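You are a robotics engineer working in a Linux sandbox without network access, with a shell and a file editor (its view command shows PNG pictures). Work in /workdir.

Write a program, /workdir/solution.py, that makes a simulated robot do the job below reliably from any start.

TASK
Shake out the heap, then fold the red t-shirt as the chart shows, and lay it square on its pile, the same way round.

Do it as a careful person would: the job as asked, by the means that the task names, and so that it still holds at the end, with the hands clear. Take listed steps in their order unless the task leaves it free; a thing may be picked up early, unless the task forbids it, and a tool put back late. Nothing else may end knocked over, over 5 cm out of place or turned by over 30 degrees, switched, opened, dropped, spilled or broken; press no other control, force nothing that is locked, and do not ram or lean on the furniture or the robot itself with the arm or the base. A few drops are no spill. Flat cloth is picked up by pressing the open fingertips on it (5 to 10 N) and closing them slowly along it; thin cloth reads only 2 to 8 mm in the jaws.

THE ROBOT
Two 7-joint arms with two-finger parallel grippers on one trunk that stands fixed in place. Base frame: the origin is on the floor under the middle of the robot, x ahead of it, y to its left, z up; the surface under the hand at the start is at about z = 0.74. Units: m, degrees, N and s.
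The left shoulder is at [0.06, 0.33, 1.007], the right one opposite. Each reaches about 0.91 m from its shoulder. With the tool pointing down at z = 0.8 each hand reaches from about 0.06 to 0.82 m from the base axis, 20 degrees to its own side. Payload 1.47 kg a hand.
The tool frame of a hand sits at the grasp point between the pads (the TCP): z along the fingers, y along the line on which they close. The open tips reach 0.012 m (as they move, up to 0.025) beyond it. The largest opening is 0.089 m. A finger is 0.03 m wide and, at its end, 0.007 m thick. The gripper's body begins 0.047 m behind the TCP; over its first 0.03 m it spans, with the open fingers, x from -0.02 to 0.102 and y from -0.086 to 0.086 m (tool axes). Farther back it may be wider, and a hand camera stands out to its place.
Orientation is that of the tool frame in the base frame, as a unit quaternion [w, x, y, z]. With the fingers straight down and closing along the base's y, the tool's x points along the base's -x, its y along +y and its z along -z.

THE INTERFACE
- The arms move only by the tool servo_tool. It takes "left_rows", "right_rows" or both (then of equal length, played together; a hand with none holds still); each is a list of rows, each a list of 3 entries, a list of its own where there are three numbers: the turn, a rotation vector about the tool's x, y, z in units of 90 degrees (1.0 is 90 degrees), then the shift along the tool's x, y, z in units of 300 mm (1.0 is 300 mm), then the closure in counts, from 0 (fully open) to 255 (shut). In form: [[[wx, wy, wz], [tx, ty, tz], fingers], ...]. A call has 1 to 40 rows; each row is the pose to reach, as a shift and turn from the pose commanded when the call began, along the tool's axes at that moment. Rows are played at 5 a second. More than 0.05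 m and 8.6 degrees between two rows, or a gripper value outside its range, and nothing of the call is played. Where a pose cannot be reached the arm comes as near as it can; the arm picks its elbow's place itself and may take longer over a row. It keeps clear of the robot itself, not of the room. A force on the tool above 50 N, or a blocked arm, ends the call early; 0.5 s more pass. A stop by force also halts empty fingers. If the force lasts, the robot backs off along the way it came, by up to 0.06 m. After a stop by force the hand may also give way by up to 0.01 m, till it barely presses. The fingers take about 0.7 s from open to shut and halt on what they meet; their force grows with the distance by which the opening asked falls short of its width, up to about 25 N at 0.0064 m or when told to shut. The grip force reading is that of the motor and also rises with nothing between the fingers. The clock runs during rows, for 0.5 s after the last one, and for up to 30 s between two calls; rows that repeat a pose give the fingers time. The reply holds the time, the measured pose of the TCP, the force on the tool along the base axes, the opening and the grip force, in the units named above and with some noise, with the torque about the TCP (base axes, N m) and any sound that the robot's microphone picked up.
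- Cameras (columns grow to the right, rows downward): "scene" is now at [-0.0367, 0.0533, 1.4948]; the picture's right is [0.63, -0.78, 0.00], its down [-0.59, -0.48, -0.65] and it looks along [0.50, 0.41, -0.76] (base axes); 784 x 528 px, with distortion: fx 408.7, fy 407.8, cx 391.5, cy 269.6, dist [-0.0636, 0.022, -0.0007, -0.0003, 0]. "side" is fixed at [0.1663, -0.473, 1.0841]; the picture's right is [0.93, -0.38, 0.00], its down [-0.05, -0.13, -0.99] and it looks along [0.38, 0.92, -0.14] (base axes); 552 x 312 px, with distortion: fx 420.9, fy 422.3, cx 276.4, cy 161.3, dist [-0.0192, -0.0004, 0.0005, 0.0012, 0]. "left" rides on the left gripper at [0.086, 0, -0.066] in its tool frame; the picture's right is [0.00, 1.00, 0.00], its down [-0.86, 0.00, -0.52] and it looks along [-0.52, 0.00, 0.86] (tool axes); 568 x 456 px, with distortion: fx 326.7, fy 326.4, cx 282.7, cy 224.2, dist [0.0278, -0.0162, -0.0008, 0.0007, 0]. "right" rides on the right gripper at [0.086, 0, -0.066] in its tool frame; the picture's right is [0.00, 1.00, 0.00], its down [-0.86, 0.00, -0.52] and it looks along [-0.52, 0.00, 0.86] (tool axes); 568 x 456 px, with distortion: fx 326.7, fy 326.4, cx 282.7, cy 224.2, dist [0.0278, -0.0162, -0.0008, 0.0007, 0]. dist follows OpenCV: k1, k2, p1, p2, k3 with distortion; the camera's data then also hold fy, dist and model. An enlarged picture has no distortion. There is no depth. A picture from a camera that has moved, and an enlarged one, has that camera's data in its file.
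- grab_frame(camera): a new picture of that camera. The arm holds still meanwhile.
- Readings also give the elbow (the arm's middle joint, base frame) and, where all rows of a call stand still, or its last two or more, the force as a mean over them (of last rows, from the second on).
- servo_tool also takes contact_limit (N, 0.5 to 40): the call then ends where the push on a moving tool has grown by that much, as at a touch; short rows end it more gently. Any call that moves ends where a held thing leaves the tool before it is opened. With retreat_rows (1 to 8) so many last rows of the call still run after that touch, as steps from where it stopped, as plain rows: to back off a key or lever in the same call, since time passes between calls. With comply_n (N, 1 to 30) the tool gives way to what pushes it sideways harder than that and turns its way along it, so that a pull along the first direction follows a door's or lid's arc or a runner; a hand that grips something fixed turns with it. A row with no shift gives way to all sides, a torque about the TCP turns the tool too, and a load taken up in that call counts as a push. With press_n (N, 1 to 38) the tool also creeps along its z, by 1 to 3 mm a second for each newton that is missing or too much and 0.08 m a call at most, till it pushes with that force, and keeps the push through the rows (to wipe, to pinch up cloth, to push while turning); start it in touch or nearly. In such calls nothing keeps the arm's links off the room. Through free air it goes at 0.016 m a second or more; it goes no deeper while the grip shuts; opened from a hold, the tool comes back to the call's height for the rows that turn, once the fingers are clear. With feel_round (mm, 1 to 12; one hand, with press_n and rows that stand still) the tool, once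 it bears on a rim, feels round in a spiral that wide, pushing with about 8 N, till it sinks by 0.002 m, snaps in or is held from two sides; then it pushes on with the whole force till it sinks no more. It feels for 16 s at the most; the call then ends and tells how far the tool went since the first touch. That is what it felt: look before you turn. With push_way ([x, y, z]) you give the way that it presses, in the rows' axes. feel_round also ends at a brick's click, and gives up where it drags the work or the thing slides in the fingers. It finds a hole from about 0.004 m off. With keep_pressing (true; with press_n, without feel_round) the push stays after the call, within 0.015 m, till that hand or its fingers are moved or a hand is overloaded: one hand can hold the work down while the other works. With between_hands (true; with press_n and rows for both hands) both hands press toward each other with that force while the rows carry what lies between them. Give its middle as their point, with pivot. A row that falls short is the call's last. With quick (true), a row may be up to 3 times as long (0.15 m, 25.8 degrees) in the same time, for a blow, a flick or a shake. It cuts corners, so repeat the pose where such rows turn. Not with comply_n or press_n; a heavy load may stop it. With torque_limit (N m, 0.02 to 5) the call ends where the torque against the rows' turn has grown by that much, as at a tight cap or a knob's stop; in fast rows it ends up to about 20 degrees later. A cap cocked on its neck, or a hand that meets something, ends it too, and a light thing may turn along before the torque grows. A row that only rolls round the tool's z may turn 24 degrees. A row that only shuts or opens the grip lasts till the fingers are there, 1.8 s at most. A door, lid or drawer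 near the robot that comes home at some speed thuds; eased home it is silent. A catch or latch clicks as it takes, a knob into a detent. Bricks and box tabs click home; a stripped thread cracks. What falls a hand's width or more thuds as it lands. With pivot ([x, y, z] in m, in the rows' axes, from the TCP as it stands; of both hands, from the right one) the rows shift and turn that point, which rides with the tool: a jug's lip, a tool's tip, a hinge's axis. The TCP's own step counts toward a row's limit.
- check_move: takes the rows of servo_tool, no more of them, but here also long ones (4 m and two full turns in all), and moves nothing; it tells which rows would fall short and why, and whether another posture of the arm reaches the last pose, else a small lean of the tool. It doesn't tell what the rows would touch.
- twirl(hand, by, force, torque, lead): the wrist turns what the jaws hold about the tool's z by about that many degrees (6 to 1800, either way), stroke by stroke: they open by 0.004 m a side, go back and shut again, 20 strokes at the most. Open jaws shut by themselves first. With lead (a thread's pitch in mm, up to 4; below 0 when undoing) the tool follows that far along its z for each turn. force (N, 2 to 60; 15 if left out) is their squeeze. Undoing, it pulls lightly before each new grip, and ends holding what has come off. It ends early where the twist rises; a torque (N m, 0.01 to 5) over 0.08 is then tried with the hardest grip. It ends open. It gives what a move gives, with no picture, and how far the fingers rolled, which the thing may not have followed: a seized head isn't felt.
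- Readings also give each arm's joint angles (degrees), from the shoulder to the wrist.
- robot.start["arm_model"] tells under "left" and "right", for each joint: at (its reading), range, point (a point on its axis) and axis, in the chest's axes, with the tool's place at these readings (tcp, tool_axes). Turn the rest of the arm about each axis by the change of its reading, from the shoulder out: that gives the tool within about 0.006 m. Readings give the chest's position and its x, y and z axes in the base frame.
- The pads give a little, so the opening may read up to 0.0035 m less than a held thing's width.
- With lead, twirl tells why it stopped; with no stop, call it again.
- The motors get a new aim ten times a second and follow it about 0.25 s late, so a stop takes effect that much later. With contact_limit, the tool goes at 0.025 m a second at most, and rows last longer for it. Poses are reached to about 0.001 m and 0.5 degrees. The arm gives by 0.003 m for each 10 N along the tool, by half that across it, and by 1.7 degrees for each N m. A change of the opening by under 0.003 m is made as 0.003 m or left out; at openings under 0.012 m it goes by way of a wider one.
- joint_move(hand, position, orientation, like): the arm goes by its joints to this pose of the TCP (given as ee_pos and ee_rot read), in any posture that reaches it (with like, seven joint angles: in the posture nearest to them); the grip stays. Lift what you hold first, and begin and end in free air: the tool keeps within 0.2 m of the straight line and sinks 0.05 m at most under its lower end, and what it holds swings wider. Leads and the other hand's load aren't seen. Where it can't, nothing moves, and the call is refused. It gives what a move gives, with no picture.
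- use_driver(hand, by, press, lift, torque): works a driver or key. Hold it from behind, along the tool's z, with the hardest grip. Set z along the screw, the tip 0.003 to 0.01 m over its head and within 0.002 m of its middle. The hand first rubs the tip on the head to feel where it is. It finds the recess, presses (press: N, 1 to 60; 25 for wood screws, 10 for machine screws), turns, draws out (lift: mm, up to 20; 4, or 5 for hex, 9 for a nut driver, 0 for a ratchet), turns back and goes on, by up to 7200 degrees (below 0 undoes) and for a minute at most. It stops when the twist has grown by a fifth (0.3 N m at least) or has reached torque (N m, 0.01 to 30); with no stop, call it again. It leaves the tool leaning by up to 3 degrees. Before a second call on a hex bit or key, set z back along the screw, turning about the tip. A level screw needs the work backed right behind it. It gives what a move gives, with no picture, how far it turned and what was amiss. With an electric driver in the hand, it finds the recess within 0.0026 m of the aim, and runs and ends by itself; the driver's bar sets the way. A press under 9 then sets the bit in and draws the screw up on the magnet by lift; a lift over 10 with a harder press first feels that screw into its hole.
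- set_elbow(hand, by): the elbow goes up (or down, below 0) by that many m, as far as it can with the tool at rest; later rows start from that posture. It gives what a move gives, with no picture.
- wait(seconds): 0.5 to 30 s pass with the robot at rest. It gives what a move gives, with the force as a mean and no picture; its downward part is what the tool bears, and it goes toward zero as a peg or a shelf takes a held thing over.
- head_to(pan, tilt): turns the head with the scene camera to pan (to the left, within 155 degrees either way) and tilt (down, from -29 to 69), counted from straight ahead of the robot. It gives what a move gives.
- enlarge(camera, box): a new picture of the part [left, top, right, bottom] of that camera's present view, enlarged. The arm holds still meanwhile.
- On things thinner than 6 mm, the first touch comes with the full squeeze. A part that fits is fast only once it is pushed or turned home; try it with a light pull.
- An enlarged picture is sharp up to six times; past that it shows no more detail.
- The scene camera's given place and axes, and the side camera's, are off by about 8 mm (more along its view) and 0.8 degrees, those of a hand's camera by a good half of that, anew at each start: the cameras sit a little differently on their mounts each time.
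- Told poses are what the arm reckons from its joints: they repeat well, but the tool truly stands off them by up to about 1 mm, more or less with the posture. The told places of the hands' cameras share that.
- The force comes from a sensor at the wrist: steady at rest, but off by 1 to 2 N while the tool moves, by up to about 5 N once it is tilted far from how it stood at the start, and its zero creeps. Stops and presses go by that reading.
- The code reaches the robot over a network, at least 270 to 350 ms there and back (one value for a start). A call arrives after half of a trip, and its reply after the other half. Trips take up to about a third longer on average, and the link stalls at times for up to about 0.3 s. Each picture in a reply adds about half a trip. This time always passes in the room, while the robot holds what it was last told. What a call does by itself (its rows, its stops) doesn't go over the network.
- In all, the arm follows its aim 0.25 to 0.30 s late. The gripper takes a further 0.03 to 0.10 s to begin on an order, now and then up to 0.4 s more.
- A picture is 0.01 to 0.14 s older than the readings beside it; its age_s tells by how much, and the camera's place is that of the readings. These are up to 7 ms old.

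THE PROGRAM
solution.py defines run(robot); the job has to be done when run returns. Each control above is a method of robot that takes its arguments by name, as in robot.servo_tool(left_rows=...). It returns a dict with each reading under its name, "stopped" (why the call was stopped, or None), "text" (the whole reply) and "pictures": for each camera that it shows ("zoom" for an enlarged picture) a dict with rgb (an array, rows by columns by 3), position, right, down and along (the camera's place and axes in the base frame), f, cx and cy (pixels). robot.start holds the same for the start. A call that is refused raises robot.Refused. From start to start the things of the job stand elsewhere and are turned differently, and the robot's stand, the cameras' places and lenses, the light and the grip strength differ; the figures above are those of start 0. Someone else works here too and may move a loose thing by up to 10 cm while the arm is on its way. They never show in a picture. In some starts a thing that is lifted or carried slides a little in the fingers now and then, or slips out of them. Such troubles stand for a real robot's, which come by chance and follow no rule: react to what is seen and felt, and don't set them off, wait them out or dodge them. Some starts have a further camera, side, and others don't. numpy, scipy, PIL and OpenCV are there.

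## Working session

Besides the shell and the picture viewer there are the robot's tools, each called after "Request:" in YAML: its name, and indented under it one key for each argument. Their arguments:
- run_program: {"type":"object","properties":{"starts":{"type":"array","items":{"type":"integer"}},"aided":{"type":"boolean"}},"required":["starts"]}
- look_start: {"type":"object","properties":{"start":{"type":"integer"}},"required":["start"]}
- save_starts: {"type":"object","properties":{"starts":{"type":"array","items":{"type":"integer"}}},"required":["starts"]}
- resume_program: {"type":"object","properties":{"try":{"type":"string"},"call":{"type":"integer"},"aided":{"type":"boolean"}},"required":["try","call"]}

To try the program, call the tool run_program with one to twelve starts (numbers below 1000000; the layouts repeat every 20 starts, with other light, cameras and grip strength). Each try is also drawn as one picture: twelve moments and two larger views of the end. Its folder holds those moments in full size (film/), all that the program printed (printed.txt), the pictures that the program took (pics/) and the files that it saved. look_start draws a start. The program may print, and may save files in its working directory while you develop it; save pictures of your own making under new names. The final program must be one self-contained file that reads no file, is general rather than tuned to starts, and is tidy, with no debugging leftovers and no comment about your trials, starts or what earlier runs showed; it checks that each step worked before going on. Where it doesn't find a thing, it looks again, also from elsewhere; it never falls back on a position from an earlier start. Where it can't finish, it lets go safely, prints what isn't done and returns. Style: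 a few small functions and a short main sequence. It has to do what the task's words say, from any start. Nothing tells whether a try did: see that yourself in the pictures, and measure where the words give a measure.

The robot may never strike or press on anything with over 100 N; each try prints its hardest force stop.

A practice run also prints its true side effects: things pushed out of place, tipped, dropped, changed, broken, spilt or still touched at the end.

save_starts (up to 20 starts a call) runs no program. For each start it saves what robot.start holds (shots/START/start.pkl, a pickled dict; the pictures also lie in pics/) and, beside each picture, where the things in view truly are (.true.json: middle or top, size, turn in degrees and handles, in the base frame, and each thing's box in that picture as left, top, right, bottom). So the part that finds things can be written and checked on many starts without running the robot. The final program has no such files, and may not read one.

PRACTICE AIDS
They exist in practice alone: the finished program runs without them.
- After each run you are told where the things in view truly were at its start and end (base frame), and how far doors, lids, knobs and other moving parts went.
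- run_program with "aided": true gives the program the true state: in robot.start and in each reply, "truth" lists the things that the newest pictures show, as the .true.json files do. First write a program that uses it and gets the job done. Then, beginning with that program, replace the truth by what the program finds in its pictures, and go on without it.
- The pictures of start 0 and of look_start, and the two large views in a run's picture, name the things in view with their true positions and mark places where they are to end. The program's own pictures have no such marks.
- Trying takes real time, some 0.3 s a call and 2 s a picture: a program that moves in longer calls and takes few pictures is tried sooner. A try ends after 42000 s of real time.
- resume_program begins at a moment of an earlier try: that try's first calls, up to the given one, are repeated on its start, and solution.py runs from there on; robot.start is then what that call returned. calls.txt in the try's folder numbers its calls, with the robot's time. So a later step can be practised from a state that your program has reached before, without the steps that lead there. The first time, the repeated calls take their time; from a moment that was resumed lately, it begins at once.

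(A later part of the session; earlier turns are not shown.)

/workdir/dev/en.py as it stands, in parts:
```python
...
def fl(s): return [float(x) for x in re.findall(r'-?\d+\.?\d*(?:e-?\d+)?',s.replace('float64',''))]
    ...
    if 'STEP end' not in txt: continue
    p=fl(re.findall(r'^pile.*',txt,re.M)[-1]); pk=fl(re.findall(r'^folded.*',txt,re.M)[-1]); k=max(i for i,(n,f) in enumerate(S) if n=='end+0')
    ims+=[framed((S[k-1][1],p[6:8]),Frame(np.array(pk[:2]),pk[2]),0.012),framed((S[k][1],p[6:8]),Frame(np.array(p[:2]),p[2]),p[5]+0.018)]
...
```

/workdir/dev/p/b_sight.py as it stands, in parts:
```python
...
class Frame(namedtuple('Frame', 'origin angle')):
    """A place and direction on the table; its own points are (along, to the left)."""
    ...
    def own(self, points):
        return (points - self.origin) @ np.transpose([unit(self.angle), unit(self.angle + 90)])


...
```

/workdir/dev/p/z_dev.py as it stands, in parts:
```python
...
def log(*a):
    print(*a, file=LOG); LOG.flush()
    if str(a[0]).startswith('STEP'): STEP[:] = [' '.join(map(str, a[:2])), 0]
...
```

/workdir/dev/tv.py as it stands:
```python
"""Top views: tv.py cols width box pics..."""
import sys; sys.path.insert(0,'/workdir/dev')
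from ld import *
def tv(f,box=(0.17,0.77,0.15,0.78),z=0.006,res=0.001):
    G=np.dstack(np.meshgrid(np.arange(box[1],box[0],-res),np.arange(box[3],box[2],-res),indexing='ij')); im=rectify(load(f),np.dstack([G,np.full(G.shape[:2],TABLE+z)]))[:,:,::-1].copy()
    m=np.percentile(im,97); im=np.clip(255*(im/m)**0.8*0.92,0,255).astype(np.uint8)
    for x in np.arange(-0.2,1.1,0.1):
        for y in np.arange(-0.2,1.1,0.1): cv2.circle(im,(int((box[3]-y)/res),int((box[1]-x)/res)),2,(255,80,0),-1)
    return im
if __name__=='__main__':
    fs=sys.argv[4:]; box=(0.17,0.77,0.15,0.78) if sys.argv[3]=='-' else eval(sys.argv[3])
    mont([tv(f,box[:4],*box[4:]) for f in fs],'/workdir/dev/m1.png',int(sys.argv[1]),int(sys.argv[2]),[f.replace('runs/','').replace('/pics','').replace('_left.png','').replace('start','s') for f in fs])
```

View /workdir/dev/m1.png

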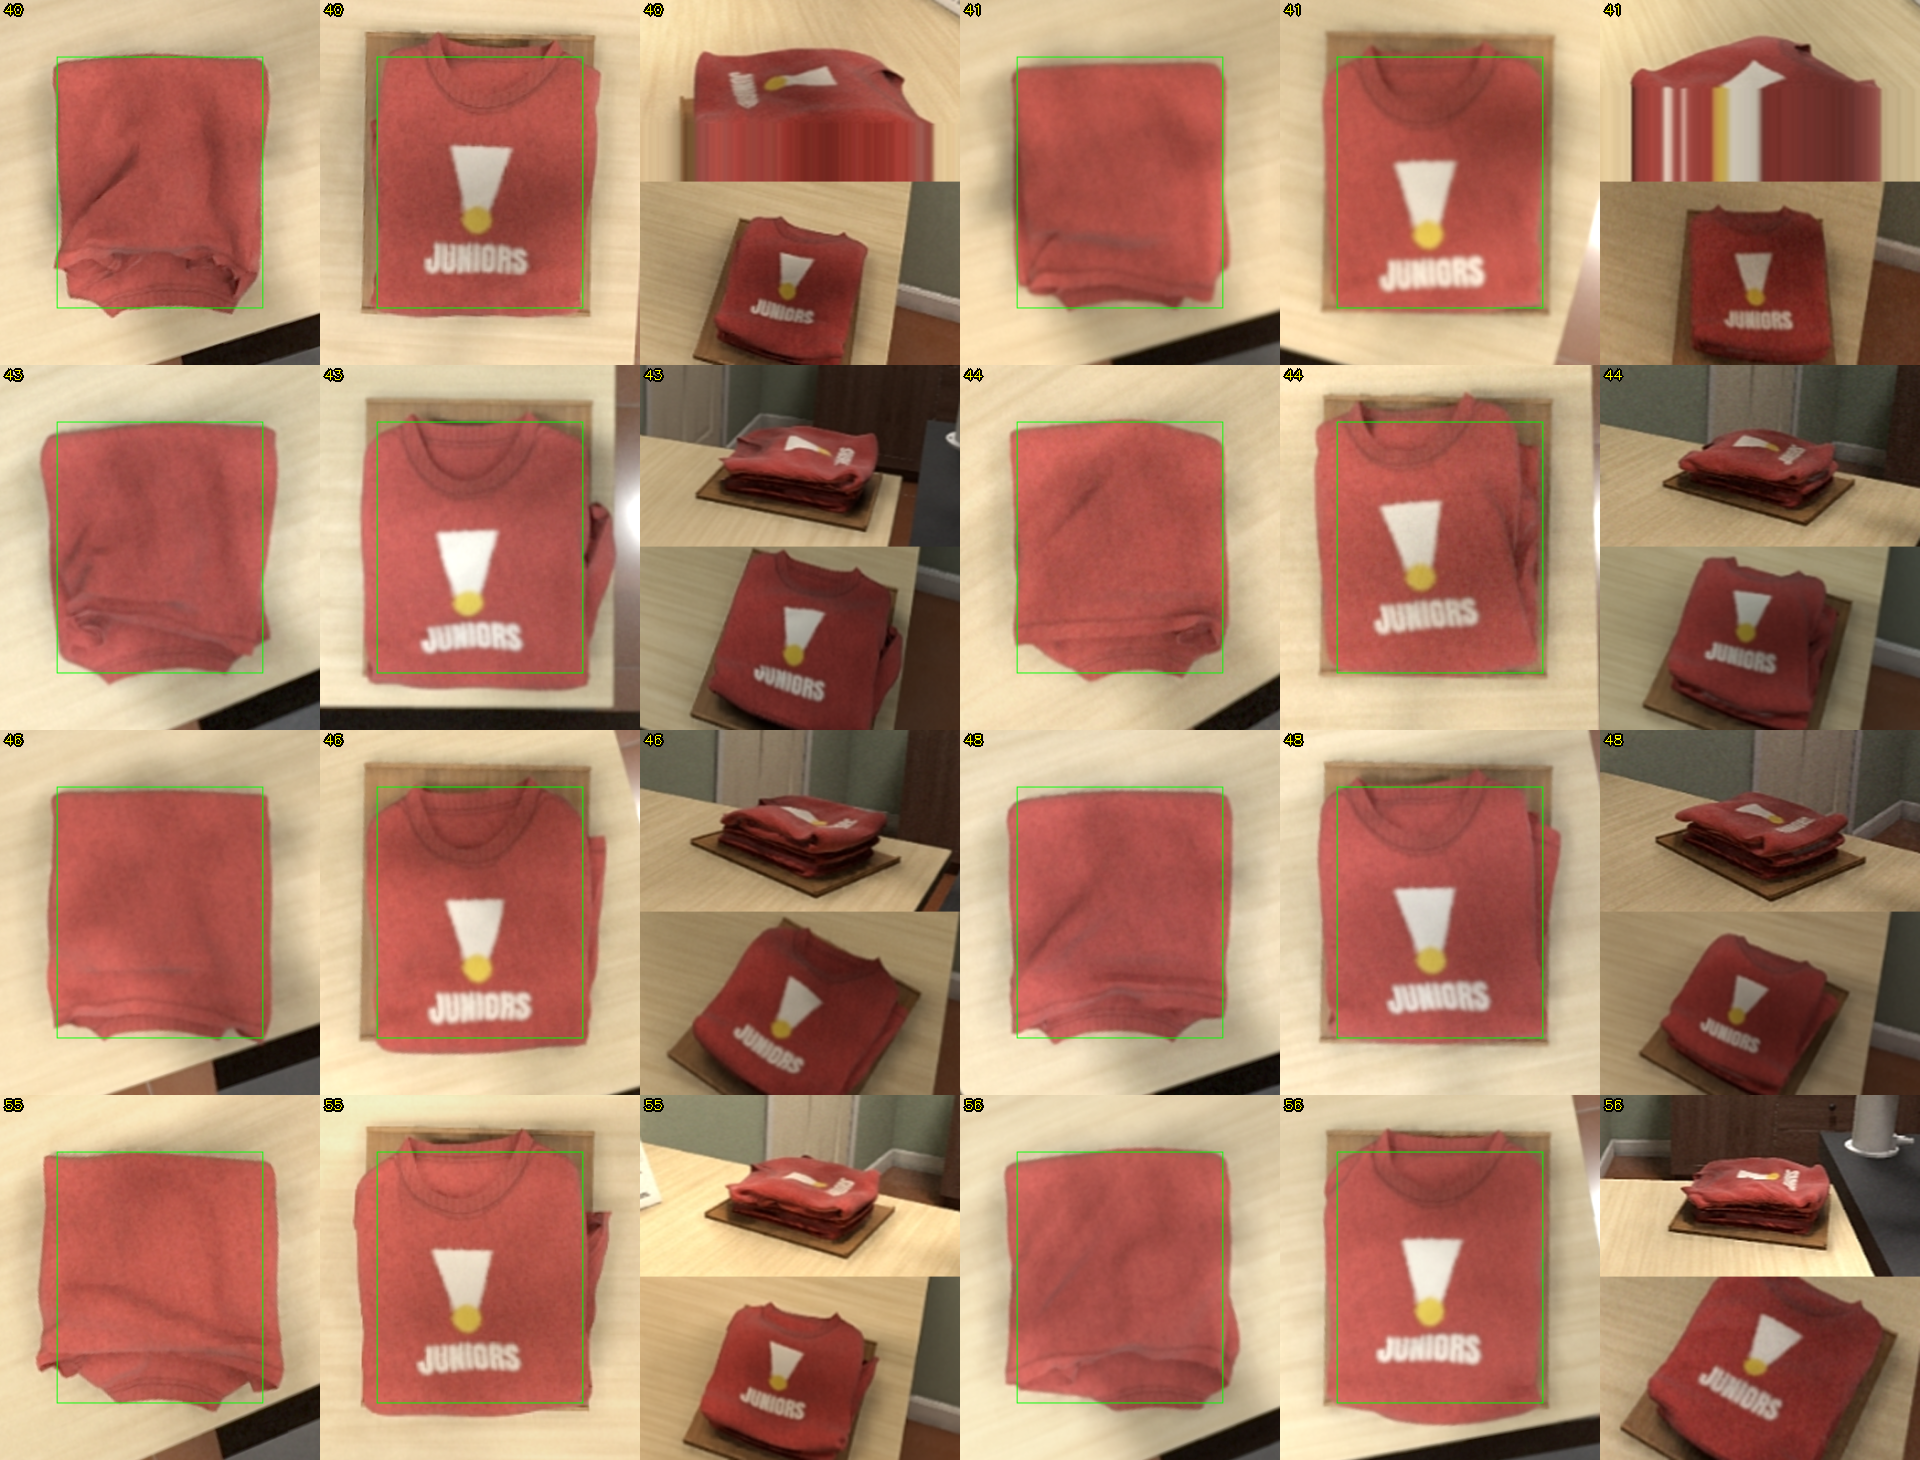

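```bash
cd /workdir; cat dev/st.py; grep -n "truth\|^STEP\|^folded\|^spots\|^packet\|^on pile\|^pile" runs/013_start48/log.txt | tail -32 | cut -c1-330; ls runs/013_start48/pics | tail -12; ls runs/013_start48/film
```

```text
"""st.py run stepA,stepB cols width box [starts]: top views of the left pictures that follow the given STEP marks (index offsets with +n)."""
import sys,re; sys.path.insert(0,'/workdir/dev')
from tv import *
def steps(d):
    """[(step name, picture)] for each left picture, named by the last STEP before it."""
    pics=sorted(glob.glob(d+'/pics/*_left.png'))[1:]; out=[]; name='start'; n=0
    for l in open(d+'/log.txt'):
        if l.startswith('STEP'): name=re.sub(r' (Frame|\{).*','',l[5:].strip()); n=0
        if l.startswith('PIC') and pics: out.append((f'{name}+{n}',pics.pop(0))); n+=1
    return out
if __name__=='__main__':
    run,names,cols,w,box=sys.argv[1:6]; box=(0.17,0.77,0.15,0.78) if box=='-' else eval(box)
    ds=[f'runs/{run}_start{s}' for s in sys.argv[6].split(',')] if len(sys.argv)>6 else sorted(glob.glob(f'runs/{run}_start*'),key=lambda d:int(d.split('start')[1]))
    ims=[];labs=[]
    for d in ds:
        S=dict(steps(d))
        for n in names.split(','):
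            ims.append(tv(S[n],box[:4],*box[4:]) if n in S else np.zeros((int((box[1]-box[0])*1000),int((box[3]-box[2])*1000),3),np.uint8)); labs.append(d.split('start')[1]+' '+n)
    mont(ims,'/workdir/dev/m1.png',int(cols),int(w),labs)
61:      truth [[0.402, 0.455, 0.746], [0.675, 0.465, 0.741], [0.613, 0.305, 0.764], [0.318, 0.445, 0.75]] neck [0.511, 0.482, 0.763] open 0.36 top 0.804 centre [0.504, 0.433, 0.756] corners [[0.294, 0.439, 0.754], [0.597, 0.269, 0.752], [0.701, 0.481, 0.759], [0.379, 0.511, 0.746]]
62:      truth pile [([0.482, 0.077, 0.779], -101.0)]
80:      truth [[0.335, 0.69, 0.742], [0.312, 0.367, 0.747], [0.57, 0.296, 0.763], [0.632, 0.713, 0.746]] neck [0.592, 0.52, 0.742] open 0.72 top 0.785 centre [0.521, 0.516, 0.749] corners [[0.312, 0.367, 0.747], [0.565, 0.286, 0.759], [0.661, 0.713, 0.746], [0.335, 0.69, 0.742]]
82:STEP lay_by_hem2 {'left': (array([0.337, 0.664]), -4), 'right': (array([0.32 , 0.392]), -4)}
96:      truth [[0.688, 0.496, 0.744], [0.594, 0.195, 0.752], [0.258, 0.238, 0.747], [0.39, 0.668, 0.755]] neck [0.241, 0.481, 0.742] open 0.97 top 0.767 centre [0.428, 0.414, 0.744] corners [[0.256, 0.226, 0.751], [0.598, 0.193, 0.742], [0.688, 0.496, 0.744], [0.4, 0.674, 0.75]]
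100:STEP side 1 Frame(origin=array([0.241, 0.477]), angle=np.float64(-18.798624726314205)) line 0.086
110:      truth [[0.665, 0.418, 0.747], [0.594, 0.196, 0.752], [0.258, 0.238, 0.747], [0.314, 0.424, 0.766]] neck [0.241, 0.481, 0.742] open 0.75 top 0.778 centre [0.421, 0.389, 0.746] corners [[0.256, 0.226, 0.751], [0.598, 0.194, 0.742], [0.676, 0.438, 0.753], [0.247, 0.535, 0.742]]
113:STEP side -1 Frame(origin=array([0.24 , 0.471]), angle=np.float64(-18.97385646970398)) line 0.08324999999999999
124:      truth [[0.665, 0.417, 0.747], [0.558, 0.219, 0.752], [0.359, 0.481, 0.769], [0.324, 0.442, 0.759]] neck [0.242, 0.482, 0.742] open 0.56 top 0.779 centre [0.43, 0.417, 0.748] corners [[0.229, 0.397, 0.749], [0.561, 0.217, 0.742], [0.677, 0.44, 0.751], [0.247, 0.537, 0.742]]
137:      truth [[0.675, 0.433, 0.747], [0.645, 0.34, 0.756], [0.363, 0.477, 0.769], [0.329, 0.436, 0.759]] neck [0.246, 0.474, 0.742] open 0.53 top 0.779 centre [0.44, 0.42, 0.748] corners [[0.235, 0.389, 0.75], [0.641, 0.276, 0.747], [0.684, 0.456, 0.751], [0.249, 0.529, 0.742]]
140:STEP hem fold
141:folded Frame(origin=array([0.453, 0.414]), angle=np.float64(-14.164642258902507)) size [0.428 0.182] out [0.009 0.004] fill 0.98
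142:spots [array([0.211, 0.07 ]), array([ 0.214, -0.065])]
150:STEP packet
153:      truth [[0.287, 0.527, 0.766], [0.268, 0.433, 0.746], [0.367, 0.476, 0.764], [0.335, 0.434, 0.758]] neck [0.254, 0.475, 0.742] open 0.27 top 0.782 centre [0.364, 0.437, 0.754] corners [[0.242, 0.38, 0.76], [0.419, 0.318, 0.76], [0.473, 0.494, 0.767], [0.29, 0.553, 0.774]]
156:      truth [[0.287, 0.527, 0.766], [0.268, 0.433, 0.746], [0.367, 0.476, 0.764], [0.335, 0.434, 0.758]] neck [0.254, 0.475, 0.742] open 0.27 top 0.782 centre [0.364, 0.437, 0.754] corners [[0.242, 0.38, 0.76], [0.419, 0.318, 0.76], [0.473, 0.494, 0.767], [0.29, 0.553, 0.774]]
157:      truth pile [([0.482, 0.077, 0.779], -101.0), ([0.491, 0.075, 0.758], -104.0)]
160:      truth [[0.287, 0.527, 0.766], [0.268, 0.433, 0.746], [0.367, 0.476, 0.764], [0.335, 0.434, 0.758]] neck [0.254, 0.475, 0.742] open 0.27 top 0.782 centre [0.364, 0.437, 0.754] corners [[0.242, 0.38, 0.76], [0.419, 0.318, 0.76], [0.473, 0.494, 0.767], [0.29, 0.553, 0.774]]
161:pile Pile(frame=Frame(origin=array([0.484, 0.078]), angle=np.float64(-11.592185974121094)), size=array([0.22 , 0.181]), height=np.float64(0.03968706083729334)) skew [-0.009 -0.002]
164:      truth [[0.287, 0.527, 0.766], [0.268, 0.433, 0.746], [0.367, 0.476, 0.764], [0.335, 0.434, 0.758]] neck [0.254, 0.475, 0.742] open 0.27 top 0.782 centre [0.364, 0.437, 0.754] corners [[0.242, 0.38, 0.76], [0.419, 0.318, 0.76], [0.473, 0.494, 0.767], [0.29, 0.553, 0.774]]
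165:      truth pile [([0.482, 0.077, 0.779], -101.0)]
166:      truth [[0.287, 0.527, 0.766], [0.268, 0.433, 0.746], [0.367, 0.476, 0.764], [0.335, 0.434, 0.758]] neck [0.254, 0.475, 0.742] open 0.27 top 0.782 centre [0.364, 0.437, 0.754] corners [[0.242, 0.38, 0.76], [0.419, 0.318, 0.76], [0.473, 0.494, 0.767], [0.29, 0.553, 0.774]]
167:folded Frame(origin=array([0.355, 0.436]), angle=np.float64(-18.164642258902507)) size [0.207 0.188] out [0.008 0.003] fill 0.986
168:STEP turn
169:spots [array([0.098, 0.072]), array([ 0.103, -0.072])]
176:packet held [ 0.066 -0.   ] hang 0.17803279441668923 track Frame(origin=array([0.417, 0.091]), angle=np.float64(-13.588229914274947))
184:STEP end
187:      truth [[0.568, 0.121, 0.812], [0.551, 0.008, 0.794], [0.507, 0.116, 0.795], [0.518, 0.052, 0.804]] neck [0.599, 0.077, 0.789] open 0.3 top 0.824 centre [0.476, 0.086, 0.802] corners [[0.365, 0.009, 0.806], [0.576, -0.01, 0.8], [0.603, 0.155, 0.798], [0.401, 0.189, 0.801]]
188:      truth pile [([0.482, 0.077, 0.779], -101.0), ([0.491, 0.075, 0.758], -104.0)]
189:on pile edges [-0.108 -0.097  0.116  0.101] ball [-0.04   0.008]
190:      truth [[0.568, 0.121, 0.812], [0.551, 0.008, 0.794], [0.507, 0.116, 0.795], [0.518, 0.052, 0.804]] neck [0.599, 0.077, 0.789] open 0.3 top 0.824 centre [0.476, 0.086, 0.802] corners [[0.365, 0.009, 0.806], [0.576, -0.01, 0.8], [0.603, 0.155, 0.798], [0.401, 0.189, 0.801]]
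191:      truth [[0.568, 0.121, 0.812], [0.551, 0.008, 0.794], [0.507, 0.116, 0.795], [0.518, 0.052, 0.804]] neck [0.599, 0.077, 0.789] open 0.3 top 0.824 centre [0.476, 0.086, 0.802] corners [[0.365, 0.009, 0.806], [0.576, -0.01, 0.8], [0.603, 0.155, 0.798], [0.401, 0.189, 0.801]]
131_left.json
131_left.png
134_left.json
134_left.png
135_side.json
135_side.png
152_left.json
152_left.png
153_scene.json
153_scene.png
154_side.json
154_side.png
00_0s.png
01_19s.png
02_37s.png
03_59s.png
04_79s.png
05_101s.png
06_115s.png
07_141s.png
08_170s.png
09_202s.png
10_243s.png
11_258s.png
```

```bash
cd /workdir; cat > dev/hm.py <<'EOF'
"""hm.py run...: hem corners and neck (mm across) in the strip's, the packet's and the pile's frames."""
import sys; sys.path.insert(0,'/workdir/dev')
from en import *
def tr(seg):
    t=re.findall(r'truth (\[\[.*?\]\]) neck (\[.*?\])',seg)[-1]; return np.array(eval(t[0])+[eval(t[1])])[[0,1,4],:2]
for run in sys.argv[1:]:
  for d in sorted(glob.glob(f'runs/{run}_start*'),key=lambda d:int(d.split('start')[1])):
    txt=open(d+'/log.txt').read()
    if 'STEP end' not in txt or 'truth' not in txt: continue
    try:
        i=txt.index('STEP hem fold'); j=txt.index('STEP turn'); k=txt.index('on pile')
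        s=fl(re.findall(r'^folded.*',txt[i:],re.M)[0]); pk=fl(re.findall(r'^folded.*',txt[:j],re.M)[-1]); p=fl(re.findall(r'^pile.*',txt[:j],re.M)[-1])
        out=[]
        for f,seg in ((s,txt[:i]),(pk,txt[:j]),(p,txt[:k])):
            o=Frame(np.array(f[:2]),f[2]).own(tr(seg))*1000; o[:2]=o[:2][np.argsort(-o[:2,1])]; out.append(o.round().astype(int).tolist())
        sp=[fl(x) for x in re.findall(r'^spots.*',txt,re.M)]
        print(run,d.split('start')[1],'strip',round(s[2]),round(s[4]*1000),out[0],'pkt',round(pk[2]),round(pk[4]*1000),out[1],'slant',round((sp[-1][0]-sp[-1][2])*1000),'pile',round(p[2]),out[2])
    except Exception as e: print(d,e)
EOF
python3 dev/hm.py 011 012 013
```

```text
runs/011_start0 substring not found
runs/011_start1 substring not found
runs/011_start2 substring not found
runs/011_start3 substring not found
runs/011_start4 substring not found
runs/011_start5 substring not found
runs/011_start7 substring not found
runs/011_start8 substring not found
runs/011_start9 substring not found
runs/011_start11 substring not found
runs/011_start13 substring not found
runs/011_start14 substring not found
012 20 strip -18 195 [[201, 91], [207, -61], [-215, 13]] pkt -18 195 [[-162, 87], [-181, -62], [-211, 16]] slant 3 pile 4 [[39, 71], [43, -96], [120, 33]]
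runs/012_start21 list index out of range
012 22 strip -14 182 [[209, 74], [198, -46], [-218, 7]] pkt -14 182 [[-186, 73], [-189, -43], [-212, 8]] slant -2 pile 3 [[76, 70], [61, -81], [119, 5]]
runs/012_start23 list index out of range
runs/012_start26 list index out of range
012 29 strip -14 182 [[207, 28], [199, -25], [-215, 1]] pkt -14 182 [[-185, 25], [-168, -23], [-213, 2]] slant -3 pile 7 [[67, 31], [50, -57], [123, 2]]
012 34 strip -14 194 [[214, 31], [196, -45], [-214, 14]] pkt -14 194 [[-203, 37], [-186, -50], [-214, 14]] slant -1 pile 3 [[71, 39], [59, -62], [118, 25]]
013 40 strip -15 171 [[207, 53], [202, -12], [-214, -4]] pkt -17 178 [[-71, 47], [-76, -23], [-112, -12]] slant -1 pile 3 [[60, 44], [55, -57], [120, -14]]
013 41 strip -13 175 [[206, 59], [205, -10], [-216, 0]] pkt -16 182 [[-82, 46], [-91, -23], [-107, -4]] slant -3 pile 16 [[69, 31], [81, -42], [113, 8]]
runs/013_start43 list index out of range
runs/013_start44 list index out of range
runs/013_start46 list index out of range
runs/013_start48 list index out of range
runs/013_start55 list index out of range
013 56 strip -17 181 [[208, 16], [198, -28], [-212, -11]] pkt -22 192 [[-86, 42], [-52, -41], [-115, -20]] slant -8 pile -10 [[49, 39], [8, -56], [126, -3]]
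013 58 strip -22 183 [[202, 71], [211, -35], [-213, -12]] pkt -21 194 [[-72, 69], [-82, -43], [-111, -8]] slant -3 pile 13 [[31, 71], [46, -107], [116, 3]]
```

```bash
cd /workdir; sed -i "s/k=txt.index('on pile')/k=txt.index('on pile')/; s/sp=\[fl(x) for x in re.findall(r'^spots.\*',txt,re.M)\]/sp=[fl(x) for x in re.findall(r'^spots.*',txt,re.M)]/" dev/hm.py; grep -n "^folded\|^spots\|^pile" runs/013_start43/log.txt | cut -c1-200; python3 - <<'EOF'
import re
txt=open('/workdir/runs/013_start43/log.txt').read()
i=txt.index('STEP hem fold')
print(txt[i-900:i+200])
EOF
```

```text
13:pile Pile(frame=Frame(origin=array([0.354, 0.031]), angle=np.float64(1.0807706117630005)), size=array([0.218, 0.179]), height=np.float64(0.04303453098693266)) skew [-0.008 -0.003]
146:folded Frame(origin=array([0.444, 0.396]), angle=np.float64(-19.952956710865628)) size [0.426 0.184] out [0.008 0.004] fill 0.975
147:spots [array([0.212, 0.062]), array([ 0.214, -0.057])]
165:pile Pile(frame=Frame(origin=array([0.353, 0.032]), angle=np.float64(0.677046537399292)), size=array([0.217, 0.18 ]), height=np.float64(0.042976875136770176)) skew [-0.008 -0.003]
170:folded Frame(origin=array([0.345, 0.43 ]), angle=np.float64(-21.952956710865628)) size [0.212 0.193] out [0.009 0.007] fill 0.961
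172:spots [array([0.098, 0.076]), array([ 0.104, -0.076])]
 0.402 -0.119] [ 0.408 -0.058]
  t203.7 r4557 n7  |l [0.607 0.279 0.749] e0 F[-0.5, -0.5, 0.9] o0.004 q[-3, 31, 9, 109, -7, 41, -9]
  t206.7 r4642 n9  |l [0.614 0.301 0.875] e0 F[-0.6, -0.5, -0.1] o0.0301 q[-6, 20, 10, 102, -4, 58, -14]
  t209.0 r4650 n7 {'quick': True} |l [0.43  0.461 1.254] e2 F[-0.6, -0.5, 1.1] o0.0883 q[-17, -28, -6, 102, 7, 82, -22] |r [ 0.4  -0.22  1.07] e0 F[-0.5, 0.2, 0.2] o0.0883 q[-3, -25, 16, 121, 7, 83, -9]
PIC
      truth [[0.656, 0.379, 0.746], [0.616, 0.305, 0.753], [0.338, 0.413, 0.762], [0.333, 0.414, 0.75]] neck [0.241, 0.466, 0.742] open 0.54 top 0.785 centre [0.432, 0.401, 0.749] corners [[0.235, 0.378, 0.749], [0.624, 0.252, 0.742], [0.675, 0.403, 0.742], [0.276, 0.536, 0.748]]
   widths 1 [81, 89, 90, 89, 89, 90, 91, 93, 95, 96, 94, 90, 84, 85] ends -0.007 0.429
   widths -1 [95, 90, 89, 91, 93, 94, 95, 95, 94, 91, 86, 81, 80, 73] ends -0.007 0.429
STEP hem fold
folded Frame(origin=array([0.444, 0.396]), angle=np.float64(-19.952956710865628)) size [0.426 0.184] out [0.008 0.004] fill 0.975
spots [array([0.212, 0.062]), array([ 0.214, -0.057])]
 
```

```bash
cd /workdir; sed -i "s/txt.index('STEP turn')/txt.index('STEP turn\\\\n')/" dev/hm.py; python3 dev/hm.py 012 013
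```

```text
012 20 strip -18 195 [[201, 91], [207, -61], [-215, 13]] pkt -18 195 [[-162, 87], [-181, -62], [-211, 16]] slant 3 pile 4 [[39, 71], [43, -96], [120, 33]]
012 21 strip -19 180 [[214, 39], [206, -34], [-212, 8]] pkt -19 180 [[-205, 29], [-183, -19], [-211, 9]] slant -3 pile 15 [[90, 45], [70, -56], [114, 4]]
012 22 strip -14 182 [[209, 74], [198, -46], [-218, 7]] pkt -14 182 [[-186, 73], [-189, -43], [-212, 8]] slant -2 pile 3 [[76, 70], [61, -81], [119, 5]]
012 23 strip -14 180 [[211, 49], [196, -45], [-218, 6]] pkt -14 180 [[-195, 53], [-174, -23], [-215, 7]] slant -1 pile 1 [[63, 58], [55, -56], [118, 10]]
012 26 strip -15 193 [[208, 31], [208, -42], [-213, 10]] pkt -15 193 [[-208, 34], [-196, -45], [-214, 11]] slant 0 pile -16 [[87, 61], [62, -62], [114, 30]]
012 29 strip -14 182 [[207, 28], [199, -25], [-215, 1]] pkt -14 182 [[-185, 25], [-168, -23], [-213, 2]] slant -3 pile 7 [[67, 31], [50, -57], [123, 2]]
012 34 strip -14 194 [[214, 31], [196, -45], [-214, 14]] pkt -14 194 [[-203, 37], [-186, -50], [-214, 14]] slant -1 pile 3 [[71, 39], [59, -62], [118, 25]]
013 40 strip -15 171 [[207, 53], [202, -12], [-214, -4]] pkt -17 178 [[-71, 47], [-76, -23], [-112, -12]] slant -1 pile 3 [[60, 44], [55, -57], [120, -14]]
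013 41 strip -13 175 [[206, 59], [205, -10], [-216, 0]] pkt -16 182 [[-82, 46], [-91, -23], [-107, -4]] slant -3 pile 16 [[69, 31], [81, -42], [113, 8]]
013 43 strip -20 184 [[205, 56], [193, -27], [-215, -3]] pkt -22 193 [[-63, 59], [-67, -39], [-109, -5]] slant -6 pile 1 [[53, 66], [36, -106], [109, 7]]
013 44 strip -25 171 [[198, 16], [198, -58], [-209, -10]] pkt -31 182 [[-74, 26], [-74, -50], [-112, -13]] slant 5 pile -2 [[52, 27], [44, -57], [121, 22]]
013 46 strip -18 186 [[204, 41], [212, -83], [-216, -7]] pkt -19 190 [[-89, 36], [-88, -72], [-103, -5]] slant 0 pile -16 [[58, 45], [67, -95], [108, 1]]
013 48 strip -14 182 [[211, 73], [204, -25], [-215, 8]] pkt -18 188 [[-93, 65], [-82, -30], [-108, 6]] slant -5 pile -12 [[74, 59], [80, -55], [113, 22]]
013 55 strip -19 196 [[198, 83], [210, -77], [-216, -1]] pkt -23 204 [[-67, 78], [-87, -81], [-108, 1]] slant 2 pile 0 [[40, 70], [59, -106], [120, 11]]
013 56 strip -17 181 [[208, 16], [198, -28], [-212, -11]] pkt -22 192 [[-86, 42], [-52, -41], [-115, -20]] slant -8 pile -10 [[49, 39], [8, -56], [126, -3]]
013 58 strip -22 183 [[202, 71], [211, -35], [-213, -12]] pkt -21 194 [[-72, 69], [-82, -43], [-111, -8]] slant -3 pile 13 [[31, 71], [46, -107], [116, 3]]
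```

```bash
cd /workdir; for d in runs/01[123]_start*; do f=$d/log.txt; awk -v d=$d '/^STEP turn$/{on=1} /^packet held/{if(on){h=t}} /^  t[0-9]/{t=substr($1,2); if(h&&n<2){n++; e[n]=t}} END{if(h) printf "%s %s %s %s ", d,h,e[1],e[2]}' $f; ls $d/film | sed 's/.*_//;s/s.png//' | tail -3 | tr '\n' ' '; echo; done | grep runs; sed -n '/^STEP turn$/,$p' runs/013_start43/log.txt | cut -c1-260 | grep -v truth; tail -25 runs/013_start43/calls.txt | cut -c1-150
```

```text
runs/012_start20 181.4 186.7 190.6 174 197 210 
runs/012_start21 316.4 321.6 325.4 252 314 335 
runs/012_start22 175.4 180.7 184.4 158 190 198 
runs/012_start23 352.0 357.1 361.0 283 334 375 
runs/012_start26 369.7 375.2 379.1 288 343 395 
runs/012_start29 181.5 187.5 191.4 163 187 207 
runs/012_start34 191.8 197.1 200.7 174 197 214 
runs/013_start40 171.4 176.8 180.2 153 188 190 
runs/013_start41 244.3 249.4 252.6 210 249 266 
runs/013_start43 249.6 254.9 258.2 207 245 271 
runs/013_start44 236.2 241.7 245.1 201 236 256 
runs/013_start46 227.6 233.0 236.3 200 236 252 
runs/013_start48 237.5 243.0 246.1 202 243 258 
runs/013_start54 192.1 197.4 200.1 299 355 422 
runs/013_start55 223.9 229.4 232.7 198 233 248 
runs/013_start56 192.6 197.8 201.2 178 201 220 
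runs/013_start58 208.3 213.6 217.1 277 328 402 
STEP turn
spots [array([0.098, 0.076]), array([ 0.104, -0.076])]
  t242.9 r5062 n12 {'quick': True} |l [0.453 0.468 0.769] e1 F[-0.3, -0.2, -0.1] o0.0443 q[-27, 20, 7, 122, 0, 56, 48] |r [0.4   0.325 0.769] e1 F[1.1, 0.1, -1.0] o0.045 q[51, 59, 14, 62, 4, 50, -14]
  t244.2 r5098 n2  |l [0.452 0.469 0.754] e0 F[-0.7, -0.5, 0.0] o0.0443 q[-27, 22, 7, 121, -1, 55, 49] |r [0.401 0.326 0.754] e0 F[1.2, 0.1, -0.3] o0.045 q[51, 60, 14, 61, 4, 49, -14]
  t245.4 r5147 n2  |l [0.453 0.469 0.752] e1 F[-0.3, -0.5, 0.4] o0.0443 q[-27, 22, 7, 121, -1, 54, 49] |r [0.401 0.326 0.753] e1 F[0.6, 0.3, -0.3] o0.045 q[51, 61, 14, 61, 4, 49, -14]
  t246.7 r5196 n2  |l [0.452 0.47  0.75 ] e1 F[-0.3, -0.7, 0.7] o0.0443 q[-27, 22, 6, 121, -1, 54, 49] |r [0.401 0.326 0.75 ] e1 F[0.7, 0.0, -0.1] o0.045 q[51, 61, 14, 61, 4, 48, -14]
  t248.0 r5246 n2  |l [0.453 0.47  0.749] e2 F[-1.0, -1.2, 3.7] o0.0443 q[-27, 22, 6, 121, -1, 54, 49] |r [0.401 0.326 0.749] e1 F[0.5, -0.4, 0.8] o0.045 q[51, 61, 14, 61, 4, 48, -14]
  t249.6 r5364 n4  |l [0.433 0.478 0.751] e1 F[0.3, -1.2, 2.6] o0.0081 q[-28, 19, 6, 125, -1, 53, 46] |r [0.382 0.334 0.751] e1 F[1.2, 0.4, 0.9] o0.0077 q[52, 60, 13, 64, 4, 47, -12]
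packet held [0.067 0.   ] hang 0.18249531735636038 track Frame(origin=array([0.285, 0.031]), angle=np.float64(-1.5829887095869424))
  t254.9 r5575 n22  |l [0.48  0.102 1.023] e1 F[-0.3, -0.8, -0.3] o0.0081 q[-25, -7, 45, 110, 18, 71, 100] |r [ 0.476 -0.05   1.023] e1 F[0.5, 1.0, -0.6] o0.0071 q[32, -2, -4, 108, 12, 68, -62]
  t258.2 r5695 n12  |l [0.287 0.107 0.82 ] e1 F[-0.2, -0.8, 0.6] o0.0081 q[-5, -32, 47, 162, 51, 44, 87] |r [ 0.283 -0.045  0.821] e0 F[0.7, 1.1, -0.6] o0.0071 q[47, -15, 2, 158, 19, 28, -53]
  t259.4 r5742 n2  |l [0.287 0.106 0.816] e1 F[-0.2, -0.6, 1.0] o0.0081 q[-5, -31, 48, 162, 52, 43, 87] |r [ 0.284 -0.045  0.815] e1 F[1.2, 0.9, 0.4] o0.0071 q[47, -14, 2, 158, 20, 27, -54]
  t260.7 r5783 n2  |l [0.288 0.106 0.813] e1 F[-0.5, -0.6, 1.5] o0.0081 q[-5, -30, 48, 162, 52, 42, 87] |r [ 0.283 -0.045  0.813] e0 F[0.9, 0.5, 0.2] o0.0071 q[47, -14, 2, 158, 20, 26, -54]
  t262.0 r5824 n2  |l [0.288 0.106 0.811] e2 F[-0.7, -0.6, 2.2] o0.0081 q[-5, -30, 49, 162, 52, 42, 86] |r [ 0.283 -0.045  0.811] e1 F[0.9, 0.5, 0.7] o0.0071 q[47, -13, 2, 158, 20, 26, -54]
  t263.2 r5868 n2  |l [0.288 0.106 0.809] e2 F[-0.4, -0.5, 2.9] o0.0081 q[-5, -29, 49, 162, 52, 41, 86] |r [ 0.284 -0.045  0.809] e1 F[1.0, 0.9, 0.9] o0.0071 q[47, -13, 2, 159, 20, 25, -54]
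  t264.5 r5925 n2  |l [0.288 0.107 0.807] e1 F[-0.6, -0.2, 3.2] o0.0081 q[-5, -29, 49, 162, 52, 41, 86] |r [ 0.283 -0.045  0.807] e1 F[1.0, 0.9, 1.6] o0.0071 q[48, -12, 2, 159, 21, 25, -55]
  t267.5 r6002 n9  |l [0.253 0.116 0.874] e0 F[-0.1, -0.1, 0.0] o0.04 q[2, -50, 38, 163, 47, 62, 93] |r [ 0.248 -0.053  0.874] e1 F[0.6, 0.6, -0.9] o0.0403 q[46, -30, 6, 160, 16, 41, -46]
STEP end
  t269.8 r6006 n7 {'quick': True} |l [0.364 0.031 1.185] e1 F[-0.6, -0.5, 0.9] o0.0887 q[1, -29, 38, 107, 2, 77, 39] |r [ 0.4  -0.22  1.07] e1 F[-0.3, 0.3, 0.5] o0.0883 q[15, -24, 2, 121, 1, 82, -3]
PIC
on pile edges [-0.118 -0.109  0.11   0.1  ] ball [-0.047  0.011]
109 232.5 s servo_tool
110 232.8 s grab_frame
111 235.8 s servo_tool
112 236.2 s grab_frame
113 238.6 s servo_tool
114 238.9 s grab_frame
115 239.4 s grab_frame
116 242.9 s servo_tool
117 244.2 s servo_tool
118 245.4 s servo_tool
119 246.7 s servo_tool
120 248.0 s servo_tool
121 249.6 s servo_tool
122 254.9 s servo_tool
123 258.2 s servo_tool
124 259.4 s servo_tool
125 260.7 s servo_tool
126 262.0 s servo_tool
127 263.2 s servo_tool
128 264.5 s servo_tool
129 267.5 s servo_tool
130 269.8 s servo_tool
131 270.1 s grab_frame
132 270.6 s grab_frame
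133 271.1 s grab_frame
```

```bash
cd /workdir; python3 - <<'EOF'
import cv2,glob,numpy as np
fs=[glob.glob(f'runs/{r}/film/*_{t}s.png')[0] for r,t in (('012_start29',187),('012_start34',197),('013_start41',249),('013_start48',243),('013_start55',233),('013_start46',236))]
ims=[cv2.imread(f) for f in fs]; print(ims[0].shape)
h,w=ims[0].shape[:2]
ims=[cv2.resize(i,(960,int(960*h/w)),interpolation=cv2.INTER_CUBIC) for i in ims]
cv2.imwrite('dev/m1.png',np.vstack([np.hstack(ims[k:k+2]) for k in (0,2,4)]))
EOF
```

```text
(400, 640, 3)
```

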